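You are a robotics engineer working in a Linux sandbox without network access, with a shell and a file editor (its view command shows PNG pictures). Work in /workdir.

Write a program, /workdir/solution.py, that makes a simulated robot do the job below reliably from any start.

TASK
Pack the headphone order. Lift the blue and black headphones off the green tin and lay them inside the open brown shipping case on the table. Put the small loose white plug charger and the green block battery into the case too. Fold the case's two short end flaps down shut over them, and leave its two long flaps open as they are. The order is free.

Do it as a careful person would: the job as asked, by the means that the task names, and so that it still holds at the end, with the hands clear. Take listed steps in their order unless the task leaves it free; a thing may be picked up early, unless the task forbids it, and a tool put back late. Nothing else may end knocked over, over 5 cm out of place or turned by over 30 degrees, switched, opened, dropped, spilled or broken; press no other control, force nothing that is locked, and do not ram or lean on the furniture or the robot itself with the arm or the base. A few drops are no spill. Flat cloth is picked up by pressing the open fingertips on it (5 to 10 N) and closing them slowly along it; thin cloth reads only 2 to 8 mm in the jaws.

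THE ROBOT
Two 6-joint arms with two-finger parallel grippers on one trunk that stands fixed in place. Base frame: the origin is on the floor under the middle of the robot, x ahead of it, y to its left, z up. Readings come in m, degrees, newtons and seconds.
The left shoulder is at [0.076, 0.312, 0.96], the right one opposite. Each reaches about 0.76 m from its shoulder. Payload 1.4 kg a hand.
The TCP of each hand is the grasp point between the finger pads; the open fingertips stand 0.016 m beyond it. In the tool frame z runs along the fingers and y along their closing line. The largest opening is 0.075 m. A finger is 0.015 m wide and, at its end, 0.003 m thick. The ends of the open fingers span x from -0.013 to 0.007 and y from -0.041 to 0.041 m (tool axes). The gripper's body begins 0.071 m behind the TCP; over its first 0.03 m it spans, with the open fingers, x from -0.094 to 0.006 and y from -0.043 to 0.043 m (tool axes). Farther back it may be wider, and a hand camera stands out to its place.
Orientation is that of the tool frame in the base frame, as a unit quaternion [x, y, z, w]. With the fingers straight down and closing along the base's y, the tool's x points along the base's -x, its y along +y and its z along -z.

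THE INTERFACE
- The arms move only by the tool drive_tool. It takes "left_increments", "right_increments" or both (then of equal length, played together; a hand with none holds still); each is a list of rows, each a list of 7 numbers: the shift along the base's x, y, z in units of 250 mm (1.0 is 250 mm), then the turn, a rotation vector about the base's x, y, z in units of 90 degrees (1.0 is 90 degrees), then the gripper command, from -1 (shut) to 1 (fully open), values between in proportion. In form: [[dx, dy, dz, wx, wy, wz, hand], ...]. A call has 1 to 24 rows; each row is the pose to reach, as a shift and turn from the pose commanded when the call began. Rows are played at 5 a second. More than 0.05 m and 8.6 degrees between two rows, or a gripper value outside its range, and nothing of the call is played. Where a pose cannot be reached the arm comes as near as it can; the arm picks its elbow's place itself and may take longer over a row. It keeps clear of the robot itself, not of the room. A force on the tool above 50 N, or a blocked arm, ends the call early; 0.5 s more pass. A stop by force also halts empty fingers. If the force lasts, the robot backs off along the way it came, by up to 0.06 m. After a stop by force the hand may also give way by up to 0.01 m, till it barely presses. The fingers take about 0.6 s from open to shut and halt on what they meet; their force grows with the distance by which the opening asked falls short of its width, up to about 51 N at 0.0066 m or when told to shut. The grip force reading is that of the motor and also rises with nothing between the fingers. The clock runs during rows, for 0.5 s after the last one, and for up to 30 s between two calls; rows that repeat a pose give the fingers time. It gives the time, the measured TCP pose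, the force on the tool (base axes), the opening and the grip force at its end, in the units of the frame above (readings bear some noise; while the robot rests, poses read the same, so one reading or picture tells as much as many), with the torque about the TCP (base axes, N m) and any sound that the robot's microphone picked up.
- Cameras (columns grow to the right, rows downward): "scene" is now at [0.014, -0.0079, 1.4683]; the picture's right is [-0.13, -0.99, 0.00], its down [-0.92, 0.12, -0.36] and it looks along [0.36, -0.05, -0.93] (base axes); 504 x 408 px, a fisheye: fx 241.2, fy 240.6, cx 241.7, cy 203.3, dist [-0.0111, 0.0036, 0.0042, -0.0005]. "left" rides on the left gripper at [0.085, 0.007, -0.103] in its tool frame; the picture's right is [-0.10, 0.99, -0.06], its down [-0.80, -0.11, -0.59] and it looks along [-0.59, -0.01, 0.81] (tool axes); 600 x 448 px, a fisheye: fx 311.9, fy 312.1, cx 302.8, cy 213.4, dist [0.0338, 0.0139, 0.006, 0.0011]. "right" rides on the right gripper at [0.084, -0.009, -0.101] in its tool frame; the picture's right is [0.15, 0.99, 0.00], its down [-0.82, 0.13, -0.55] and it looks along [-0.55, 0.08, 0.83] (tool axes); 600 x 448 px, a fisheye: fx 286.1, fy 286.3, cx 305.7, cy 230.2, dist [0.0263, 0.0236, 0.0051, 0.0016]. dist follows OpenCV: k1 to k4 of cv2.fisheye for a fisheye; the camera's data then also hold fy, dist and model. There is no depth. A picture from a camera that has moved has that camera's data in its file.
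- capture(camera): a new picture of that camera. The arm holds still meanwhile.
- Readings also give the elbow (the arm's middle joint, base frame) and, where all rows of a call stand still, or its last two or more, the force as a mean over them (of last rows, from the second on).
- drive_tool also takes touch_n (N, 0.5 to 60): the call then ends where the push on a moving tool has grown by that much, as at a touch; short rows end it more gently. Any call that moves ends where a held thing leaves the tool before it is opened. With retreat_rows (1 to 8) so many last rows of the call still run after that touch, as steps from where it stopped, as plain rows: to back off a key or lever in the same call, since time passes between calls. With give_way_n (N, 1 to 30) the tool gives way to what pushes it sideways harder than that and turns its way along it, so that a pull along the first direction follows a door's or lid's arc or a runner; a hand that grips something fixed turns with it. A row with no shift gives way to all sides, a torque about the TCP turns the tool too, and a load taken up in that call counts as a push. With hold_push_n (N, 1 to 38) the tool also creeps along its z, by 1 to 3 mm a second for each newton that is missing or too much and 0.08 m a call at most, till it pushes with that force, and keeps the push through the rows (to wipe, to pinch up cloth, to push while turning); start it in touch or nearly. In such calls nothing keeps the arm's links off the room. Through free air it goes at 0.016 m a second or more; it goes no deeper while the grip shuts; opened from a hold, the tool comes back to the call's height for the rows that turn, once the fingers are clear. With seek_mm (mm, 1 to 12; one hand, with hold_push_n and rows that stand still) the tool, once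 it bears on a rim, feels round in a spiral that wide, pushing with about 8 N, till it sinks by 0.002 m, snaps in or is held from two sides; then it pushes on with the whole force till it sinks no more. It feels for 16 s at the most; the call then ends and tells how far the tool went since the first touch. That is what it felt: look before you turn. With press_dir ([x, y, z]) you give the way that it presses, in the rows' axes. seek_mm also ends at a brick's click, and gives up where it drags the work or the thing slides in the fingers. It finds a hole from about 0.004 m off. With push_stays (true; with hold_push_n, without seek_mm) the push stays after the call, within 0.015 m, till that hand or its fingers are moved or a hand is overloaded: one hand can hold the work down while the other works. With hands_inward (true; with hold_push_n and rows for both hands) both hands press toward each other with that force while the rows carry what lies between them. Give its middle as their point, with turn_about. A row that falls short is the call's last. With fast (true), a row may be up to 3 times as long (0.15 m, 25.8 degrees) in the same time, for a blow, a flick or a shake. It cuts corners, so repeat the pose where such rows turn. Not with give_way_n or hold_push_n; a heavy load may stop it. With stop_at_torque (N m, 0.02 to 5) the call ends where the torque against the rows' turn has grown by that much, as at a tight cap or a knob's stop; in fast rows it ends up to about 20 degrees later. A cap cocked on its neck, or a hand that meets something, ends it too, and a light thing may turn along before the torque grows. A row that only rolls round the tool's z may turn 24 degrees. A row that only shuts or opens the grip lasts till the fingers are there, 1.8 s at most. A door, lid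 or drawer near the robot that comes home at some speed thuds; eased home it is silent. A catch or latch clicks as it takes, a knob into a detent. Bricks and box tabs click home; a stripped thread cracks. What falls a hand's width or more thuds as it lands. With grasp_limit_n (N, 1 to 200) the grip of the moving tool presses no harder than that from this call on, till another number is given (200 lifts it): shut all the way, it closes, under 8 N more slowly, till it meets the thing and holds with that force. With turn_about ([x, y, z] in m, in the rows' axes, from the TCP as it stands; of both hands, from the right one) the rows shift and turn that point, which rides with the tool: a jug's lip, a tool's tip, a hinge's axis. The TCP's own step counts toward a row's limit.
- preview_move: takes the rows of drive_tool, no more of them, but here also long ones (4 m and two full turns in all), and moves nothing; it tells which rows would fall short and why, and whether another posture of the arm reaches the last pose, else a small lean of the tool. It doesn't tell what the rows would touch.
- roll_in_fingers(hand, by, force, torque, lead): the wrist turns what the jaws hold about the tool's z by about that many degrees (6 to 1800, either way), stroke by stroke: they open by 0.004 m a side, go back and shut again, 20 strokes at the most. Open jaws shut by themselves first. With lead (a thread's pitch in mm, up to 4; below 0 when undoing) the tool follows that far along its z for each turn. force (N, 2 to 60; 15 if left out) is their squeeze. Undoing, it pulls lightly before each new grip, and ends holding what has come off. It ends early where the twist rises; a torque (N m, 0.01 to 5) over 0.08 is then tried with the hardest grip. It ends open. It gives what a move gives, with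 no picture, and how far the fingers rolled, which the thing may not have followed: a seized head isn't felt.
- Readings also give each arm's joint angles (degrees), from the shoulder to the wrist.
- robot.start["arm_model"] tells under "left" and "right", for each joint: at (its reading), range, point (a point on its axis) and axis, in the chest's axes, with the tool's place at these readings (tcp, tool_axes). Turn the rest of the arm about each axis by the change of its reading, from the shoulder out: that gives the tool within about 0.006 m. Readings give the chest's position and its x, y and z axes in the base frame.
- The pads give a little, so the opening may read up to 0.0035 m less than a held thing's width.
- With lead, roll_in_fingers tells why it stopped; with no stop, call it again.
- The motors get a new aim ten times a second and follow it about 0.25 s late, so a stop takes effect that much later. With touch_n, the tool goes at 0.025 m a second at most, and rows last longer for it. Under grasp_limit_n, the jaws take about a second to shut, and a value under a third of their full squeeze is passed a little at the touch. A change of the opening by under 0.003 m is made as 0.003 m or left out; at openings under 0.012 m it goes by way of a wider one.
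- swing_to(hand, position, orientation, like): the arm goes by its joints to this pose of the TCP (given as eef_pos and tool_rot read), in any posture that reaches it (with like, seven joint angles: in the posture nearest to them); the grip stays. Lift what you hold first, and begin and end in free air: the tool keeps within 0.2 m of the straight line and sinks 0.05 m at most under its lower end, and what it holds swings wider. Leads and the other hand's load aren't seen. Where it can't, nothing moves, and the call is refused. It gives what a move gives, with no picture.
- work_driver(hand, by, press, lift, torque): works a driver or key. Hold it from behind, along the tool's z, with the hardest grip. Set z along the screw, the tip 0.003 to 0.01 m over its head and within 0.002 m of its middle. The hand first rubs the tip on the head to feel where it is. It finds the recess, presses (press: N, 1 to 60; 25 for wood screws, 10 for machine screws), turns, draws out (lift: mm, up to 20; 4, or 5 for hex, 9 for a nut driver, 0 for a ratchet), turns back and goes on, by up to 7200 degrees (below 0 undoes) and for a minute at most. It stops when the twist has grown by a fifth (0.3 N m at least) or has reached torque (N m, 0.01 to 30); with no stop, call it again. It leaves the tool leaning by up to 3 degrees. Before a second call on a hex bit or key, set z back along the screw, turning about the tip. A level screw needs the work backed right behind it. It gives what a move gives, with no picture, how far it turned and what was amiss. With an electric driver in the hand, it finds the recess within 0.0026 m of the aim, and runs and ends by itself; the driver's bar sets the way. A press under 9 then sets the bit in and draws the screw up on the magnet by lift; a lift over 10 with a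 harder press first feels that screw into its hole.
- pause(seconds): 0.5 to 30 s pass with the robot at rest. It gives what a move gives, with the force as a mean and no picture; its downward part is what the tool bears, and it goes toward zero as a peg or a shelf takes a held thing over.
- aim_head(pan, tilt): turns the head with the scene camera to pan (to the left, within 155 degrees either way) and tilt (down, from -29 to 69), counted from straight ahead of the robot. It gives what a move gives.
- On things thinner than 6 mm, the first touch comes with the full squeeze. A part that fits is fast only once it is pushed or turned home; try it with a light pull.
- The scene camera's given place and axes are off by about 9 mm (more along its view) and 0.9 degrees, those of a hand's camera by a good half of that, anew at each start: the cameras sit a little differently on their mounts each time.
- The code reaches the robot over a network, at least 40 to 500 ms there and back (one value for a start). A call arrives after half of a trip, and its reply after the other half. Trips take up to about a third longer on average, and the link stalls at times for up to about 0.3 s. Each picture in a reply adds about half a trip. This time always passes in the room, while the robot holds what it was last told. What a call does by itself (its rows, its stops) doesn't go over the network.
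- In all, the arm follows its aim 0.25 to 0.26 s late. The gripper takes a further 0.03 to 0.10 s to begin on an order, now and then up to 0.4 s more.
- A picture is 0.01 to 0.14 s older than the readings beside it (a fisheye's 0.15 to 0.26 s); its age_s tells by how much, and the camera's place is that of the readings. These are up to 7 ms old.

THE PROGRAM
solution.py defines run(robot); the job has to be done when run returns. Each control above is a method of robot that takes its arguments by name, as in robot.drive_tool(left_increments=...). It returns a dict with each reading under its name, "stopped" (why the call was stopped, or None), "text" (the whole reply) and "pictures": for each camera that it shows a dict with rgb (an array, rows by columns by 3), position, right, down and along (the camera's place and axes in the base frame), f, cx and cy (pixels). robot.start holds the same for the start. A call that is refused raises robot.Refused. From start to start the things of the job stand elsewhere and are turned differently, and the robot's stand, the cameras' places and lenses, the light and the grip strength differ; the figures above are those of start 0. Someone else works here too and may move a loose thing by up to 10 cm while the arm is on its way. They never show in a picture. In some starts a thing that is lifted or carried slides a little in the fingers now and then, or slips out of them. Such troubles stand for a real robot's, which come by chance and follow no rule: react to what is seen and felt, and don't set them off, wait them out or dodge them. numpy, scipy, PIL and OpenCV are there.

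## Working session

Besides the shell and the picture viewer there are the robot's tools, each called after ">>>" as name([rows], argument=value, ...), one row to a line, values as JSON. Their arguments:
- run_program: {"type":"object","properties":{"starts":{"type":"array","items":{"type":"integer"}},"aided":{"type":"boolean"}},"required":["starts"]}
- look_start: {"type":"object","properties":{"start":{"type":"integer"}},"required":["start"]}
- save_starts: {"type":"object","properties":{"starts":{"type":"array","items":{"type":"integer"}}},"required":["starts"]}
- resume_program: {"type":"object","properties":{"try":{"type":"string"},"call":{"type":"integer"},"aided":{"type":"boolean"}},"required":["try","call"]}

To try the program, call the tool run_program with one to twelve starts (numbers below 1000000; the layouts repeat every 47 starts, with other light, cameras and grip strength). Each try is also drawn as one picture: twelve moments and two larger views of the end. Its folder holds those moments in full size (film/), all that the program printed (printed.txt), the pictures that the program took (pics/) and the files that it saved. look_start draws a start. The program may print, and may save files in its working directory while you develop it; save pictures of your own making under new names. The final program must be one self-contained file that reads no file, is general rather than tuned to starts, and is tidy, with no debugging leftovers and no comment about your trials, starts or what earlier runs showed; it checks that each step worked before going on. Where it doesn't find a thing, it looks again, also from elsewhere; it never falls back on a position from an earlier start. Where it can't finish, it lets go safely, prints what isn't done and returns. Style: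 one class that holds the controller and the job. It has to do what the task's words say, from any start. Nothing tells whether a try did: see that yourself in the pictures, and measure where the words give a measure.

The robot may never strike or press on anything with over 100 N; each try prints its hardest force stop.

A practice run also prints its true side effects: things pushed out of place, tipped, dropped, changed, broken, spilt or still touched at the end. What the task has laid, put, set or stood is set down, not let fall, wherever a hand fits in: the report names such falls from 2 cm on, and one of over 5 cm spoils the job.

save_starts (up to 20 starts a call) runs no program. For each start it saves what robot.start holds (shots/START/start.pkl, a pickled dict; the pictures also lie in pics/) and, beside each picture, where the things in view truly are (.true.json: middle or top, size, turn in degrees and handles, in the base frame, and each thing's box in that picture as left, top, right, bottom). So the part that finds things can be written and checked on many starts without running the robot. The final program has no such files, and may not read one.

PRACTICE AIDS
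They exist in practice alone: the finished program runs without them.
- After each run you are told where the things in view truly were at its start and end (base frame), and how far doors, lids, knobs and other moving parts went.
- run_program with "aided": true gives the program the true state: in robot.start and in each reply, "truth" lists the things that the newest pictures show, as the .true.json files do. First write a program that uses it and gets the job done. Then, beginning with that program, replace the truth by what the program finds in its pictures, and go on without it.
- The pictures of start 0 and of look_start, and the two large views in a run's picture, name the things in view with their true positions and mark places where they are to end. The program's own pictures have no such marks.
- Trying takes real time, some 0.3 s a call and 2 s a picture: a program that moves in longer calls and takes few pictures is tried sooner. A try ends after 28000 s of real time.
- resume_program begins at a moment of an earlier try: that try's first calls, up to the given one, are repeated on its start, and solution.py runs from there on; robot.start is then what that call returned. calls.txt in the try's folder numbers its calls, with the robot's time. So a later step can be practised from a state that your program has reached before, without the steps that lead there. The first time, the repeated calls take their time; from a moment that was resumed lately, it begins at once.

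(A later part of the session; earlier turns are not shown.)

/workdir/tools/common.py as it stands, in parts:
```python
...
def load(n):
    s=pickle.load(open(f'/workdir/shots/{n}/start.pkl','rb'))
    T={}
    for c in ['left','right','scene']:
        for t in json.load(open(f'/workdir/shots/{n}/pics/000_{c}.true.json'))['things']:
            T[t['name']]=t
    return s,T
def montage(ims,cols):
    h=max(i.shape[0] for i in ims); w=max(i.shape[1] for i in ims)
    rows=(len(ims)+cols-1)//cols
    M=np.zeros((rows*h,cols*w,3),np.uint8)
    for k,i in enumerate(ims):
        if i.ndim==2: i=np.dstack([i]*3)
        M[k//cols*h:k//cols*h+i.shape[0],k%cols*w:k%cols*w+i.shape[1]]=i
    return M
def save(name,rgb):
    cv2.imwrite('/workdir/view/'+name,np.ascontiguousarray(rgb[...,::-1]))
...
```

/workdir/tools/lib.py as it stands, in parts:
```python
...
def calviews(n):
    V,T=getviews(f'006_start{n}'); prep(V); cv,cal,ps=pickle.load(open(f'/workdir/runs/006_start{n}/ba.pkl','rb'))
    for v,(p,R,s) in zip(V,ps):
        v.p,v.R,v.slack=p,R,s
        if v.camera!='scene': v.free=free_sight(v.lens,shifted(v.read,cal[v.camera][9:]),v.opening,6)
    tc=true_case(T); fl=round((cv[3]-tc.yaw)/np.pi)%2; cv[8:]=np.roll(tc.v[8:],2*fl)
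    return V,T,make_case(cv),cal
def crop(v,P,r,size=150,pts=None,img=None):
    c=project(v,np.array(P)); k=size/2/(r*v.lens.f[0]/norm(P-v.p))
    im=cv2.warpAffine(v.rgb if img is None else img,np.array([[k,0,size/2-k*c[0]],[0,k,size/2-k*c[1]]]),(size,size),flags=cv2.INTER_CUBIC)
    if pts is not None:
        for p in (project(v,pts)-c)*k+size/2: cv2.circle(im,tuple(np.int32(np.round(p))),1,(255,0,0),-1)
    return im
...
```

```bash
cd /workdir && cat src/c_case.py
```

```text
# ---------------------------------------------------------------- pictures
FINGER_HULL = np.array([[0.004, 0, 0.016], [0.004, 0.004, 0.016], [0.004, 0.031, -0.048],
                        [0.004, 0.031, -0.062], [0.004, 0, -0.062], [-0.09, 0, -0.055], [-0.09, 0.02, -0.07]])
CORNERS = np.array([[x, y, z] for x in (-1, 1) for y in (-1, 1) for z in (-1, 1)], float)


def ramp(x, low, high):
    return np.clip((x - low) / (high - low), 0, 1)


def sample(image, pixels):
    """Bilinear values of an image at pixels of any shape; 0 outside of it."""
    flat = np.asarray(pixels, np.float32).reshape(-1, 2)
    grid = np.zeros((len(flat) // 1024 + 1, 1024, 2), np.float32)
    grid.reshape(-1, 2)[:len(flat)] = flat
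    values = cv2.remap(image, grid, None, cv2.INTER_LINEAR).reshape((-1,) + image.shape[2:])
    return values[:len(flat)].reshape(np.shape(pixels)[:-1] + image.shape[2:])


def fill_hull(mask, pixels, value=1):
    hull = cv2.convexHull(np.round(np.reshape(pixels, (-1, 2)) * 8).astype(np.int32))
    return cv2.fillConvexPoly(mask, hull, value, shift=3)


def disc(radius):
    return cv2.getStructuringElement(cv2.MORPH_ELLIPSE, (2 * int(radius) + 1,) * 2)


def free_sight(lens, mount=None, opening=FULL_OPENING, margin=8):
    """1 where a picture shows the room: within the lens's circle and beside the hand's own fingers."""
    cols, rows = lens.size
    blocked = np.ones((rows, cols), np.uint8)
    cv2.circle(blocked, tuple(int(c) for c in lens.centre), int((1.1 if mount is None else 1.2) * lens.f[0]), 0, -1)
    if mount is not None:
        finger = FINGER_HULL + [0, opening / 2, 0]
        for part in (finger, finger * [1, -1, 1], CORNERS * [0.05, 0.05, 0.02] + [-0.044, 0, -0.08]):
            fill_hull(blocked, project(mount, (part[:, None] + part) / 2))
    return 1 - cv2.dilate(blocked, disc(margin)).astype(np.float32)


def colour_cast(rgb):
    """Logarithm of the colour of a picture's brightest parts, which are white or grey."""
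    pixels = cv2.blur(rgb, (5, 5))[::3, ::3].reshape(-1, 3) + 4.0
    pixels = pixels[pixels.max(1) < 254]
    pixels = pixels[pixels[:, 1] >= np.percentile(pixels[:, 1], 90)]
    return np.median(np.log(pixels / pixels[:, 1:2]), 0)


def develop(view, cast):
    """Adds the white-balanced picture and its colour classes to a view."""
    view.colour = ((view.rgb + 4.0) / np.exp(cast)).astype(np.float32)
    view.grey = view.colour.mean(2)
    logs = np.log(cv2.GaussianBlur(view.colour, (0, 0), 1.0))
    view.red, view.blue = logs[..., 0] - logs[..., 1], logs[..., 2] - logs[..., 1]
    view.brown = ramp(view.red - view.blue, 0.10, 0.24) * ramp(view.red, 0.01, 0.07) * ramp(view.red, 0.7, 0.5)


def solve(residuals, x, scale, rounds=2):
    """Gauss-Newton steps; residuals(x) gives robustly weighted and plain residuals, in deviations."""
    x = np.array(x, float)
    for _ in range(rounds):
        robust, plain = residuals(x)
        weight = np.r_[1 / np.sqrt(1 + (robust / 0.6) ** 2), np.ones(len(plain))]
        r = np.r_[robust, plain]
        J = np.column_stack([np.concatenate(residuals(x + d)) - r for d in np.diag(scale) * 1e-3]) * 1e3
        J *= weight[:, None]
        x -= scale * np.linalg.solve(J.T @ J + 1e-3 * np.eye(len(x)), J.T @ (r * weight))
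    return x


def edge_frames(view, points, directions):
    """Pixels of edge points, with the edge's tangent and normal in the picture."""
    pixels = project(view, points)
    tangent = unit(project(view, points + 0.001 * directions) - pixels)
    return pixels, tangent, tangent[..., ::-1] * [1, -1]


def profiles(image, pixels, tangent, normal, offsets, width=2.0):
    """Picture values across edges, averaged over a short way along them."""
    line = pixels[:, None] + offsets[:, None] * normal[:, None]
    return sum(sample(image, line + t * width * tangent[:, None]) for t in (-1, -0.5, 0, 0.5, 1)) / 5


def peaks(score, offsets):
    """Place (to a part of a step) and height of each row's highest value."""
    best = score[:, 1:-1].argmax(1) + 1
    a, b, c = (score[np.arange(len(score)), best + k] for k in (-1, 0, 1))
    part = np.clip((a - c) / np.minimum(2 * (a - 2 * b + c), -1e-9), -0.5, 0.5)
    return offsets[best] + part * (offsets[1] - offsets[0]), b


TIP_OUTLINE = np.array([[-0.030, 0.0375, -0.014], [-0.006, 0.0375, 0.016], [0.004, 0.0375, 0.016],
                        [0.004, 0.0405, 0.016], [0.004, 0.0485, -0.012]])
TIP_POINTS = np.array([[0.004, 0.039, 0.016], [0.004, -0.039, 0.016]])


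def find_fingertips(mount, pictures):
    """Pixels of the two open fingertips, from the mean of a hand camera's pictures."""
    mean = cv2.GaussianBlur(np.mean([np.log(p.mean(2) + 10) for p in pictures], 0).astype(np.float32), (0, 0), 0.8)
    shifts = np.stack(np.meshgrid(np.arange(-30, 31.0), np.arange(-30, 31.0)), -1).reshape(-1, 1, 2)
    t = np.linspace(0.05, 0.95, 10)[:, None, None]
    tips = []
    for side, tip in zip((1, -1), TIP_POINTS):
        outline = TIP_OUTLINE * [1, side, 1]
        span = np.diff(outline, axis=0)
        pixels, _, normal = edge_frames(mount, outline[:-1] + t * span, unit(span))
        pixels, normal = pixels.reshape(-1, 2) + shifts, 1.5 * side * normal.reshape(-1, 2)
        score = np.tanh(3 * (sample(mean, pixels + normal) - sample(mean, pixels - normal))).mean(1)
        tips.append(project(mount, tip) + shifts[score.argmax(), 0])
    return np.array(tips)


# ---------------------------------------------------------------- finding the case
def case_edges(case, count=12):
    """Points along the case's edges, and the edges' directions."""
    lines = []
    for f in case.flaps:
        a, b, tip = f.corner * f.side, f.half * f.side, f.hinge + f.length * f.up
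        foot, floor = f.wall + 0.5 * CARD * f.out, f.wall + CARD * (1.5 * UP - 0.8 * f.out)
        lines += [(tip - b, tip + b), (f.hinge - b, tip - b), (f.hinge + b, tip + b), (f.hinge - a, f.hinge + a),
                  (f.wall - a, f.hinge - a), (foot - a, foot + a), (floor - a, floor + a)]
    lines = np.array(lines)
    t = (np.arange(count)[:, None] + 0.7) / (count + 0.4)
    span = lines[:, 1] - lines[:, 0]
    return (lines[:, None, 0] + t * span[:, None]).reshape(-1, 3), np.repeat(unit(span), count, 0)


def visible_edges(view, case, count=12):
    """Edge points in sight; normals of outline points look away from the cardboard."""
    points, directions = case_edges(case, count)
    pixels, tangent, normal = edge_frames(view, points, directions)
    boxes = [(m, axes, np.array(half) - 0.8 * CARD) for m, axes, half in case_boxes(case)]
    index = np.flatnonzero((sample(view.free, pixels) > 0.99) & ~hidden(view.p, points, boxes, 0.0015))
    pixels, tangent, normal = pixels[index], tangent[index], normal[index]
    solid = case_boxes(case)[4:] + [(case.foot + UP * case.size[2] / 2, case.axes, case.size / 2 + CARD)]
    scale = view.lens.f[0] / norm(points[index] - view.p)
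    aside = normal * 0.007 * scale[:, None]
    ahead, behind = hidden(view.p, view.p + 2 * rays(view, np.array([pixels + aside, pixels - aside])), solid)
    normal[ahead & ~behind] *= -1
    return index, pixels, tangent, normal, ahead != behind, scale


def match_case(view, case, reach):
    """Finds each visible edge point of the case in the picture, within reach pixels of the model."""
    index, pixels, tangent, normal, outline, scale = visible_edges(view, case)
    offsets = np.arange(-reach - 4, reach + 5.0)
    colour, brown, free = (profiles(image, pixels, tangent, normal, offsets)
                           for image in (view.colour, view.brown, view.free))
    slope = norm(np.gradient(colour, axis=1))
    contrast = slope / (ndimage.maximum_filter1d(norm(colour), 9, 1) + 20)
    leaving = ndimage.correlate1d(brown, np.array([1, 1, 1, 0, 0, 0, -1, -1, -1]) / 3, 1)
    kind = np.where(outline[:, None], ramp(leaving, 0.1, 0.5), ramp(ndimage.uniform_filter1d(brown, 9, 1), 0.4, 0.7))
    if reach > 12:
        kind *= outline[:, None]
    score = kind * np.sqrt(contrast) * (ndimage.minimum_filter1d(free, 7, 1) > 0.99)
    score *= np.exp(-0.5 * (offsets / (reach + 1)) ** 2)
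    shift, height = peaks(score[:, 3:-3], offsets[3:-3])
    shift -= outline * 0.65 * CARD * scale
    found = height > 0.09
    close = found & (np.abs(shift) < 2.0)
    return Rec(index=index[found], normal=normal[found], pixels=(pixels + shift[:, None] * normal)[found],
               seen=index, close=close, outline=outline)


def edge_misfit(view, points, match):
    return ((project(view, points[match.index]) - match.pixels) * match.normal).sum(1)


def shifted(view, d):
    """The view with its camera moved by d[:3] and turned by d[3:]."""
    return Rec(**{**vars(view), "p": view.p + d[:3], "R": turn(d[3:]) @ view.R})


def agreement(match):
    """Share of the case's visible edge points that the picture shows where the model has them."""
    return match.close.sum() / (len(match.close) + 10)


def carton_misfit(v):
    """How far a case is from a usual carton, whose flaps are half as long as it is wide."""
    return np.array([(v[5] / v[4] - 0.8) / 0.04, (v[6] / v[4] - 0.37) / 0.03, (v[7] / v[5] - 0.5) / 0.015])


def fit_case(views, case, freedom, reaches):
    """The case that suits the views best, each of its numbers within about its freedom of the given one."""
    start, freedom = case.v, np.asarray(freedom) + 1e-6
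    for reach in reaches:
        matches = [match_case(view, case, reach) for view in views]

        def residuals(v):
            points = case_edges(make_case(v))[0]
            edges = np.concatenate([edge_misfit(view, points, m) for view, m in zip(views, matches)])
            return edges / (reach / 2), np.r_[(v - start) / freedom, carton_misfit(v)]

        case = make_case(solve(residuals, case.v, freedom, 1))
    return case, np.mean([agreement(match_case(view, case, 3)) for view in views])


def search_case(view, known=None):
    """Finds the case in a head picture. Without a known case, its distance is only a guess."""
    table = 0.76 if known is None else known.table
    xs, ys = np.meshgrid(np.arange(0.1, 1.15, 0.005), np.arange(-0.9, 0.9, 0.005))
    level = np.dstack([xs, ys, np.full_like(xs, table + 0.13)])
    brown = (sample(view.brown * view.free, project(view, level)) > 0.5).astype(np.uint8)
    labels, count = ndimage.label(cv2.morphologyEx(brown, cv2.MORPH_OPEN, disc(5)))
    areas = np.bincount(labels.ravel())[1:] * 0.005 ** 2
    best = (None, 0.0)
    for label in np.argsort(-areas)[:3]:
        if areas[label] < 0.03 or best[1] > 0.8:
            break
        middle = level[labels == label + 1].mean(0)
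        size = 0.79 * np.sqrt(areas[label]) * np.array([1, 0.8, 0.37, 0.4]) if known is None else known.v[4:8]
        freedom = np.r_[0.1, 0.1, 0, 0.5, np.full(4, 0.05 if known is None else 0), 0.4, 0.1, 0.4, 0.1]
        angles = np.radians([35, 45, 35, 45]) if known is None else known.v[8:]
        yaws = np.radians(np.arange(0, 180, 15)) if known is None else known.yaw + np.radians([-30, -10, 10, 30])
        for yaw in yaws:
            guess = make_case(np.r_[middle[:2], table, yaw, size, angles])
            best = max(best, fit_case([view], guess, freedom, (20, 20, 14, 14, 8, 8, 5, 5, 3)), key=lambda b: b[1])
    return best


def case_at_height(case, eye, table):
    """The case on a table of another height that looks the same from the eye."""
    factor = (eye[2] - table) / (eye[2] - case.table)
    return make_case(np.r_[eye + factor * (case.foot - eye), case.yaw, factor * case.v[4:8], case.v[8:]])


def place_by_case(view, case, shift, angle):
    """The view with its camera put where the case's edges say, within about a shift and an angle."""
    points, freedom, d = case_edges(case)[0], np.repeat([shift, angle], 3), np.zeros(6)
    for reach in (40, 40, 25, 15, 8, 8, 4, 3) if angle > 0.03 else (14, 8, 4, 3):
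        match = match_case(shifted(view, d), case, reach)
        d = solve(lambda x: (edge_misfit(shifted(view, x), points, match) / (reach / 2), x / freedom), d, freedom)
    return shifted(view, d)


# ---------------------------------------------------------------- calibration
# A hand's numbers: six joint offsets, a shift of its base, a shift and a turn of its camera's mount.
ARM_FREEDOM = np.r_[np.radians([0.6, 0.6, 0.6, 2, 2, 2]), np.repeat([0.008, 0.004, 0.006], 3)]
HEAD_FREEDOM = np.array([0.005, 0.005, 0.009, 0.009, 0.009, 0.009])
VIEW_FREEDOM = np.repeat([0.0015, 0.004], 3)
WORKING_POSTURE = np.radians([0, 20, 90, 60, 0, 0])


def place_view(view, calibration):
    """Sets where a view's camera truly was, from what was read and from the calibration."""
    x = calibration[view.camera]
    if view.camera == "scene":
        p, R = view.read.p + view.read.R @ x[:3], view.read.R @ turn(x[3:])
    else:
        tcp, tool, _ = forward(TURRET[view.camera] + x[6:9], view.q + x[:6])
        p, R = tcp + tool @ (view.read.p + x[9:12]), tool @ turn(x[12:]) @ view.read.R
    view.p, view.R = p + view.slack[:3], turn(view.slack[3:]) @ R
    return view


def past_boxes(view, boxes, margin=3):
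    """1 where a view's picture is free of the boxes and of the hand."""
    covered = np.zeros(view.free.shape, np.uint8)
    for middle, axes, half in boxes:
        half, long_axis = np.asarray(half), np.eye(3)[np.argmax(half)]
        for part in np.linspace(-0.8, 0.8, 5):
            corners = middle + ((CORNERS * (1 - 0.8 * long_axis) + part * long_axis) * half) @ axes.T
            points = ((corners[:, None] + corners) / 2).reshape(-1, 3)
            points = points[unit(points - view.p) @ view.R[:, 2] > 0.1]
            if len(points):
                fill_hull(covered, project(view, points))
    return view.free * (1 - cv2.dilate(covered, disc(margin)))


def level_grid(middle, reach, height, step):
    xs, ys = np.meshgrid(*(np.arange(c - reach, c + reach, step) for c in middle[:2]))
    return np.dstack([xs, ys, np.full_like(xs, height)])


def table_print(view, case):
    """The table's printed pattern as seen from straight above, and where the view shows it."""
    grid = level_grid(case.foot, 0.7, case.table, 0.002)
    pixels = project(view, grid)
    seen = (sample(past_boxes(view, case_boxes(case), 6) * (1 - view.brown), pixels) > 0.9)
    seen &= unit(view.p - grid)[..., 2] > 0.4
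    image = np.log(sample(view.grey, pixels) + 30)
    image = cv2.GaussianBlur(image, (0, 0), 1.2) - cv2.GaussianBlur(image, (0, 0), 7)
    return Rec(grid=grid, image=image, seen=cv2.erode(seen.astype(np.uint8), disc(12)))


def match_print(a, b, print_a, print_b):
    """Directions, in each camera's axes, to the marks on the table that two views share."""
    corners = cv2.goodFeaturesToTrack(print_a.image, 80, 0.03, 12, mask=print_a.seen & print_b.seen, blockSize=9)
    pairs, half, reach = [], 11, 12
    for col, row in ([] if corners is None else corners.reshape(-1, 2).astype(int).tolist()):
        patch = cv2.getRectSubPix(print_a.image, (2 * half + 1,) * 2, (col, row))
        field = cv2.getRectSubPix(print_b.image, (2 * (half + reach) + 1,) * 2, (col, row))
        score = cv2.matchTemplate(field, patch, cv2.TM_CCOEFF_NORMED)
        r, c = np.unravel_index(score.argmax(), score.shape)
        if score[r, c] > 0.85 and patch.std() > 0.04 and 0 < min(r, c) and max(r, c) < 2 * reach:
            shift, _ = peaks(np.array([score[r], score[:, c]]), np.arange(-reach, reach + 1.0) * 0.002)
            pairs.append([print_a.grid[row, col], print_b.grid[row, col] + np.r_[shift, 0]])
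    pairs = np.reshape(pairs, (-1, 2, 3))
    return unit(pairs[:, 0] - a.p) @ a.R, unit(pairs[:, 1] - b.p) @ b.R


def print_misfit(a, b, ray_a, ray_b, table):
    """How far apart two views put the marks that they share, about in pixels."""
    ends = []
    for view, ray in ((a, ray_a @ a.R.T), (b, ray_b @ b.R.T)):
        ends.append(view.p + ray * ((table - view.p[2]) / ray[:, 2:]))
    spread = norm(ends[0] - a.p) ** 2 / (a.p[2] - table) + norm(ends[1] - b.p) ** 2 / (b.p[2] - table)
    return ((ends[0] - ends[1])[:, :2] * (2 * a.lens.f[0] / spread)[:, None]).ravel()


def adjust(views, links, tips, case, calibration):
    """Fits the case, the table's height and the errors of arms and cameras to all views at once."""
    cameras = ("scene",) + HANDS
    start = np.concatenate([case.v] + [calibration[c] for c in cameras] + [view.slack for view in views])
    freedom = np.concatenate([np.full(12, 0.1), HEAD_FREEDOM, ARM_FREEDOM, ARM_FREEDOM] + [VIEW_FREEDOM] * len(views))

    def unpack(x):
        errors = dict(zip(cameras, np.split(x[12:48], [6, 21])))
        for view, slack in zip(views, x[48:].reshape(-1, 6)):
            view.slack = slack
            place_view(view, errors)
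        return make_case(x[:12]), errors

    def residuals(x):
        model, errors = unpack(x)
        points = case_edges(model)[0]
        robust = [edge_misfit(view, points, view.match) / 1.5 for view in views]
        robust += [print_misfit(*link, model.table) / 2.0 for link in links]
        plain = [x[12:] / freedom[12:], carton_misfit(x)]
        for hand, (mount, pixels) in tips.items():
            e = errors[hand]
            plain.append((project(shifted(mount, e[9:]), TIP_POINTS) - pixels).ravel() / 1.5)
            tcp = forward(TURRET[hand], WORKING_POSTURE + np.outer([0, 1], e[:6]))[0]
            plain.append((tcp[1] + e[6:9] - tcp[0]) / 0.006)
        return np.concatenate(robust), np.concatenate(plain)

    return unpack(solve(residuals, start, freedom, 3))
```

```bash
cd /workdir && cat src/probe_base.py src/probe2.py tools/common.py tools/lib.py tools/t_ba.py
```

```text
import pickle
def frame(z,x):
    z=unit(z); x=np.array(x,float); x=unit(x-z*(x@z)); return np.c_[x,np.cross(z,x),z]
class P:
    def __init__(s,robot):
        s.r=robot; s.st=robot.start; s.g={'left':1,'right':1}; s.log=open('log.txt','w'); s.views=[]
        s.cmd={h:s.pose(h) for h in HANDS}; s.T={}; s.note(robot.start)
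    def note(s,r):
        t=r.get('truth')
        if t:
            for x in (t['things'] if isinstance(t,dict) else t): s.T[x['name']]=x
    def say(s,*a): print(*a,file=s.log,flush=True)
    def pose(s,h): return np.array(s.st[h+'_eef_pos']),Rotation.from_quat(s.st[h+'_tool_rot']).as_matrix()
    def q(s,h): return inverse(h,*s.cmd[h])[0]
    def play(s,h,ps,Rs,**kw):
        for i in range(0,len(ps),24):
            p0,R0=s.cmd[h]
            rows=[[*((p-p0)/0.25),*(rotvec(R@R0.T)/(np.pi/2)),s.g[h]] for p,R in zip(ps[i:i+24],Rs[i:i+24])]
            s.st=s.r.drive_tool(**{h+'_increments':np.array(rows).tolist()},**kw)
            s.cmd[h]=(ps[i:i+24][-1],Rs[i:i+24][-1])
            extra=[l for l in s.st['text'].split('\n') if not l.startswith(('left_','right_','chest','head','t:')) and 'allow a turn' not in l]
            p,R=s.pose(h)
            s.say(h,s.st['t'],'at',p,'err',np.round(1000*(p-s.cmd[h][0]),1),np.degrees(rotvec(R@s.cmd[h][1].T)).round(1),'F',s.st[h+'_contact_force'],s.st[h+'_opening'],s.st['stopped'],extra)
            if s.st['stopped']: s.cmd[h]=s.pose(h); return False
        return True
    def line(s,h,p,R=None,step=0.03,**kw):
        p0,R0=s.cmd[h]; R=R0 if R is None else R; p=np.array(p,float); w=rotvec(R@R0.T)
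        n=int(max(norm(p-p0)/step,norm(w)/0.13))+1; t=np.arange(1,n+1)[:,None]/n
        return s.play(h,p0+t*(p-p0),turn(t*w)@R0,**kw)
    def joint(s,h,q):
        q0=s.q(h)
        for n in range(1,200):
            ps,Rs,_=forward(h,q0+np.linspace(0,1,n+1)[:,None]*(q-q0))
            if norm(np.diff(ps,axis=0)).max()<0.04 and norm(rotvec(Rs[1:]@Rs[:-1].transpose(0,2,1))).max()<0.135: break
        return s.play(h,ps[1:],Rs[1:])
    def cap(s,c,tag=''):
        r=s.r.capture(camera=c); s.note(r); v=dict(r['pictures'][c]); v['cam']=c; v['tag']=tag; v['truth']=r.get('truth'); v['st']={k:x for k,x in s.st.items() if k not in('pictures','truth','arm_model')}; s.views.append(v); return v
    def dump(s): pickle.dump((s.views,s.T),open('views.pkl','wb'))
def true_case(T):
    c=T['empty shipping case']; L,W,H=c['size']; yaw=np.radians(c['yaw']); ang=np.radians([40,45,40,45.]); ys=[]
    for k,t in T.items():
        if 'flap' in k:
            o=np.cross(t['axis'],UP); a=np.arctan2(o[1],o[0]); i=int(round((a-yaw)/(np.pi/2))); ang[i%4]=np.radians(t['now']); ys.append(a-i*np.pi/2)
    return make_case([*c['centre'][:2],c['foot_top_z'][0],np.mean(ys+[yaw]),L-0.004,W-0.004,H,0.49*W,*ang])
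def run(robot):
    s=P(robot); rng=np.random.default_rng(int(1e4*robot.start['pictures']['scene']['f']))
    mount={}
    for h in HANDS:
        v=read_picture(robot.start['pictures'][h]); p,R=s.pose(h); mount[h]=(R.T@(v.p-p),R.T@v.R,v.lens)
    park={h:np.radians([sg*75,-35,85,82,0,0]) for h,sg in zip(HANDS,(1,-1))}
    for h in HANDS:
        p,R=s.cmd[h]; q=s.q(h); side=heading(q[0]+np.pi/2); ps=[];Rs=[]; t=0
        for z in np.arange(p[2]+0.015,1.15,0.015):
            pp=np.r_[p[:2],z]
            while t<1.2 and inverse(h,pp,turn(-side*t)@R)[1]<0: t+=0.01
            ps.append(pp); Rs.append(turn(-side*t)@R)
        try: s.play(h,ps,Rs)
        except robot.Refused:
            for a,b in zip(ps,Rs): s.line(h,a,b)
        s.joint(h,park[h])
    s.st=robot.aim_head(pan=0,tilt=52); s.cap('scene','first')
    s.st=robot.aim_head(pan=20,tilt=40); s.cap('scene','second')
    def boxes(): 
        c=true_case(s.T); return case_boxes(c)+[table_box(c.table+0.05)]+TRUNK+([(np.array(t['centre']),yaw_matrix(np.radians(t['yaw'])),np.array(t['size'])/2) for k,t in s.T.items() if k=='headphones'])
    def go(h,q):
        w=plan_path(h,s.q(h),q,0.075,boxes())
        if w is None: s.say('no path'); return False
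        for x in w[1:]: s.joint(h,x)
        return True
    def look(h,target,dist,tag,off=0.35):
        n=20000; d=target-TURRET[h]; a=np.arctan2(d[1],d[0])
        q=rng.uniform(np.radians([-30,-30,30,-20,-40,-110]),np.radians([30,80,140,84,40,110]),(n,6)); q[:,0]+=a
        p,R,_=forward(h,q); e=p+R@mount[h][0]; ray=target-e; c=np.einsum('ni,nij->nj',ray,R@mount[h][1])
        ang=np.arccos(unit(c)@unit([0,-0.2,1]))
        ok=(ang<off)&(norm((p-TURRET[h])[:,:2])<norm(d[:2])+0.03)&(p[:,1]*(1 if h=='left' else -1)>-0.2); q,e,ray=q[ok],e[ok],ray[ok]
        ok=(clearance(h,q,0.075,boxes())>0.035)
        if tag!='case': ok&=~hidden(e,target,case_boxes(true_case(s.T)))
        q,ray=q[ok],ray[ok]
        if not len(q): s.say('no view',tag); return
        cost=np.abs(norm(ray)-dist)*10+unit(ray)[:,2]*2
        if go(h,q[np.argmin(cost)]):
            s.st=robot.pause(seconds=0.5); s.cap(h,tag)
    for h in HANDS:
        c=true_case(s.T)
        for d in (0.55,0.45,0.35): look(h,c.foot+0.08*UP,d,'case')
        for k in ['headphones','block battery','plug charger']:
            if k in s.T and (s.T[k]['centre'][1]>0.02)==(h=='left'):
                for d in (0.4,0.3,0.2): look(h,np.array(s.T[k]['centre']),d,k)
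        go(h,park[h])
    s.dump()
import pickle, json, numpy as np, cv2, glob, os
def load(n):
    s=pickle.load(open(f'/workdir/shots/{n}/start.pkl','rb'))
    T={}
    for c in ['left','right','scene']:
        for t in json.load(open(f'/workdir/shots/{n}/pics/000_{c}.true.json'))['things']:
            T[t['name']]=t
    return s,T
def montage(ims,cols):
    h=max(i.shape[0] for i in ims); w=max(i.shape[1] for i in ims)
    rows=(len(ims)+cols-1)//cols
    M=np.zeros((rows*h,cols*w,3),np.uint8)
    for k,i in enumerate(ims):
        if i.ndim==2: i=np.dstack([i]*3)
        M[k//cols*h:k//cols*h+i.shape[0],k%cols*w:k%cols*w+i.shape[1]]=i
    return M
def save(name,rgb):
    cv2.imwrite('/workdir/view/'+name,np.ascontiguousarray(rgb[...,::-1]))
def proj(v,P):
    c=(P-v['position'])@np.c_[v['right'],v['down'],v['along']]
    r=np.hypot(c[...,0],c[...,1]); t=np.arctan2(r,c[...,2]); k=v['dist']; d=t*(1+k[0]*t**2+k[1]*t**4+k[2]*t**6+k[3]*t**8)/r
    return np.stack([v['f']*d*c[...,0]+v['cx'],v['fy']*d*c[...,1]+v['cy']],-1).astype(np.float32)
import sys,os,time; sys.path.insert(0,'/workdir/tools')
os.environ['OPENBLAS_NUM_THREADS']='1'
from common import *
for f in sorted(glob.glob('/workdir/src/[a-f]_*.py'))+['/workdir/src/probe_base.py']:
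    exec(compile(open(f).read(),f,'exec'))
np.set_printoptions(precision=3,suppress=True,linewidth=200,legacy='1.25')
def getviews(run):
    V,T=pickle.load(open(f'/workdir/runs/{run}/views.pkl','rb')); out=[]
    for v in V:
        w=read_picture(v); w.camera=v['cam']; w.tag=v['tag']; w.st=v['st']
        if w.camera!='scene':
            w.tcp=np.array(w.st[w.camera+'_eef_pos']); w.tool=Rotation.from_quat(w.st[w.camera+'_tool_rot']).as_matrix()
            w.opening=w.st[w.camera+'_opening']
        out.append(w)
    return out,T
def prep(V):
    for cam in set(v.camera for v in V):
        vs=[v for v in V if v.camera==cam]; cs=np.array([colour_cast(v.rgb) for v in vs]); w=cs[:,0]-cs[:,2]
        cast=np.median(cs[w<w.min()+0.12],0)
        for v in vs:
            develop(v,cast); v.slack=np.zeros(6); v.read=Rec(lens=v.lens,p=v.p,R=v.R)
            if cam=='scene': v.free=free_sight(v.lens)
            else:
                v.mount=Rec(lens=v.lens,p=v.tool.T@(v.p-v.tcp),R=v.tool.T@v.R); v.free=free_sight(v.lens,v.mount,v.opening,14); v.read=v.mount; v.q=inverse(TURRET[cam],v.tcp,v.tool)[0]
def draw(v,case=None,m=None,k=1):
    im=(v.rgb*(0.6+0.4*v.free[...,None])).astype(np.uint8)
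    if k!=1: im=cv2.resize(im,None,fx=k,fy=k,interpolation=cv2.INTER_CUBIC)
    if case is not None:
        i,px,t,n,o,_=visible_edges(v,case)
        for p,oo in zip(px,o): cv2.circle(im,tuple(np.int32(np.round((p+.5)*k-.5))),1,(255,0,0) if oo else (0,0,255),-1)
    if m is not None:
        for p in m.pixels: cv2.circle(im,tuple(np.int32(np.round((p+.5)*k-.5))),1,(0,255,0),-1)
    return im
def calviews(n):
    V,T=getviews(f'006_start{n}'); prep(V); cv,cal,ps=pickle.load(open(f'/workdir/runs/006_start{n}/ba.pkl','rb'))
    for v,(p,R,s) in zip(V,ps):
        v.p,v.R,v.slack=p,R,s
        if v.camera!='scene': v.free=free_sight(v.lens,shifted(v.read,cal[v.camera][9:]),v.opening,6)
    tc=true_case(T); fl=round((cv[3]-tc.yaw)/np.pi)%2; cv[8:]=np.roll(tc.v[8:],2*fl)
    return V,T,make_case(cv),cal
def crop(v,P,r,size=150,pts=None,img=None):
    c=project(v,np.array(P)); k=size/2/(r*v.lens.f[0]/norm(P-v.p))
    im=cv2.warpAffine(v.rgb if img is None else img,np.array([[k,0,size/2-k*c[0]],[0,k,size/2-k*c[1]]]),(size,size),flags=cv2.INTER_CUBIC)
    if pts is not None:
        for p in (project(v,pts)-c)*k+size/2: cv2.circle(im,tuple(np.int32(np.round(p))),1,(255,0,0),-1)
    return im
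def sees(v,case,P): return sample(v.free,project(v,np.array([P])))[0]>0.9 and not hidden(v.p,np.array([P]),case_boxes(case))[0]
from lib import *
for n in map(int,sys.argv[1:]):
    V,T=getviews(f'006_start{n}'); tc=true_case(T); prep(V); t0=time.time()
    case,ag=search_case(V[0]); t1=time.time()
    cal={'scene':np.zeros(6),'left':np.zeros(15),'right':np.zeros(15)}
    tips={h:([v for v in V if v.camera==h][0].read,find_fingertips([v for v in V if v.camera==h][0].read,[v.rgb for v in V if v.camera==h][:3])) for h in HANDS}
    V[0].match=match_case(V[0],case,3); views=[V[0]]; links=[]; ags=[]
    cv=[v for v in V if v.tag=='case']
    for k,v in enumerate(cv):
        place_view(v,cal)
        if k==0:
            opts=[]
            for z in (0.70,0.76,0.82):
                c=case_at_height(case,V[0].p,z); w=place_by_case(v,c,0.03,0.07); m=match_case(w,c,3); opts.append((agreement(m)-norm(w.p-v.p),c))
            case=max(opts,key=lambda o:o[0])[1]
        v.match=match_case(place_by_case(v,case,0.03,0.07),case,3); views.append(v); ags.append(agreement(v.match))
        case,cal=adjust(views,links,tips,case,cal)
        for w in views: w.match=match_case(w,case,3)
    def rep(tag):
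        d=case.v-tc.v; fl=round(d[3]/np.pi)%2; d[3]=(d[3]+np.pi/2)%np.pi-np.pi/2; d[8:]=np.roll(case.v[8:],2*fl)-tc.v[8:]
        sl=np.array([v.slack for v in views])
        print(n,tag,(d[:3]*1000).round(),np.degrees(d[3]).round(1),(d[4:8]*1000).round(),np.degrees(d[8:]).round(),'slack',(1000*norm(sl[:,:3])).max().round(1),np.degrees(norm(sl[:,3:])).max().round(2),'t %.1f %.1f'%(t1-t0,time.time()-t1))
    rep('%.2f %.2f'%(ag,min(ags)))
    for v in V[2:]:
        if v.tag!='case': place_view(v,cal); v.match=match_case(place_by_case(v,case,0.004,0.012),case,3); views.append(v)
    for v in views: v.print=table_print(v,case)
    for i,a in enumerate(views):
        for b in views[:1]+views[max(1,i-3):i] if i else []:
            ra,rb=match_print(a,b,a.print,b.print)
            if len(ra)>=4: links.append((a,b,ra,rb))
    r0=np.concatenate([print_misfit(*l,case.table) for l in links])
    case,cal=adjust(views,links,tips,case,cal); case,cal=adjust(views,links,tips,case,cal)
    r1=np.concatenate([print_misfit(*l,case.table) for l in links]); rep('links %d %.2f %.2f'%(len(r0)//2,np.median(abs(r0)),np.median(abs(r1))))
    place_view(V[1],cal)
    pickle.dump((case.v,cal,[(v.p,v.R,v.slack) for v in V]),open(f'/workdir/runs/006_start{n}/ba.pkl','wb'))
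```

View /workdir/start0/pics/000_scene.png

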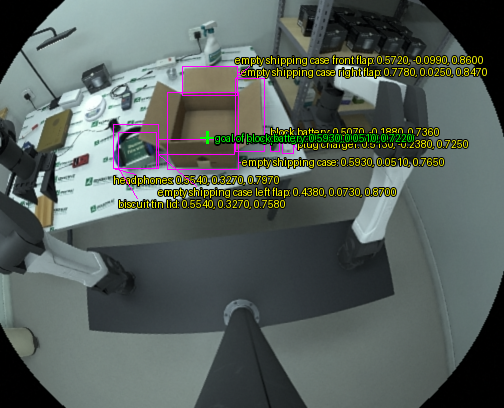

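```bash
cd /workdir && cat > tools/t_show.py <<'E'
from lib import *
ims=[]
for n in range(12):
    V,T,case,cal=calviews(n)
    hp=T['headphones']
    for v in V:
        if v.tag in('headphones','first'): ims.append(crop(v,np.array(hp['centre']),0.14,190))
save('a.png',montage(ims,8))
s,T=load(0)
for k,t in T.items(): print(t)
E
cd tools && python t_show.py
```

```text
{'name': 'headphones', 'centre': [0.554, 0.327, 0.797], 'size': [0.151, 0.168, 0.067], 'yaw': -75.0, 'tilt': 1, 'foot_top_z': [0.762, 0.832], 'handles': [[0.629, 0.348, 0.778]], 'box': [113, 124, 158, 168]}
{'name': 'case', 'top': [0.593, 0.051, 0.719], 'size': [0.275, 0.22], 'yaw': -8.0}
{'name': 'plug charger', 'centre': [0.513, -0.238, 0.725], 'size': [0.058, 0.034, 0.023], 'yaw': 0.0, 'tilt': 0, 'foot_top_z': [0.714, 0.737], 'box': [282, 139, 293, 153]}
{'name': 'empty shipping case', 'centre': [0.593, 0.051, 0.765], 'size': [0.283, 0.228, 0.103], 'yaw': -8.0, 'tilt': 0, 'foot_top_z': [0.714, 0.816], 'box': [167, 92, 238, 169]}
{'name': 'block battery', 'centre': [0.507, -0.188, 0.736], 'size': [0.025, 0.016, 0.045], 'yaw': 132.0, 'tilt': 0, 'foot_top_z': [0.714, 0.759], 'box': [270, 139, 279, 151]}
{'name': 'empty shipping case right flap', 'centre': [0.778, 0.025, 0.847], 'handles': [[0.82, 0.019, 0.875]], 'moves': 'turns', 'axis': [0.14, 0.99, 0.0], 'pivot': [0.731, 0.031, 0.817], 'now': 57.2, 'shut_open': [-90.0, 60.0], 'box': [182, 66, 237, 95]}
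{'name': 'empty shipping case left flap', 'centre': [0.438, 0.073, 0.87], 'handles': [[0.422, 0.075, 0.918]], 'moves': 'turns', 'axis': [-0.14, -0.99, 0.0], 'pivot': [0.455, 0.07, 0.817], 'now': 18.1, 'shut_open': [-90.0, 60.0], 'box': [158, 139, 234, 154]}
{'name': 'empty shipping case front flap', 'centre': [0.572, -0.099, 0.86], 'handles': [[0.567, -0.134, 0.896]], 'moves': 'turns', 'axis': [0.99, -0.14, 0.0], 'pivot': [0.578, -0.06, 0.821], 'now': 45.1, 'shut_open': [-90.0, 60.0], 'box': [235, 78, 264, 151]}
{'name': 'biscuit tin lid', 'centre': [0.554, 0.327, 0.758], 'size': [0.129, 0.129, 0.013], 'yaw': -75.0, 'tilt': 0, 'foot_top_z': [0.751, 0.764], 'box': [118, 132, 156, 168]}
```

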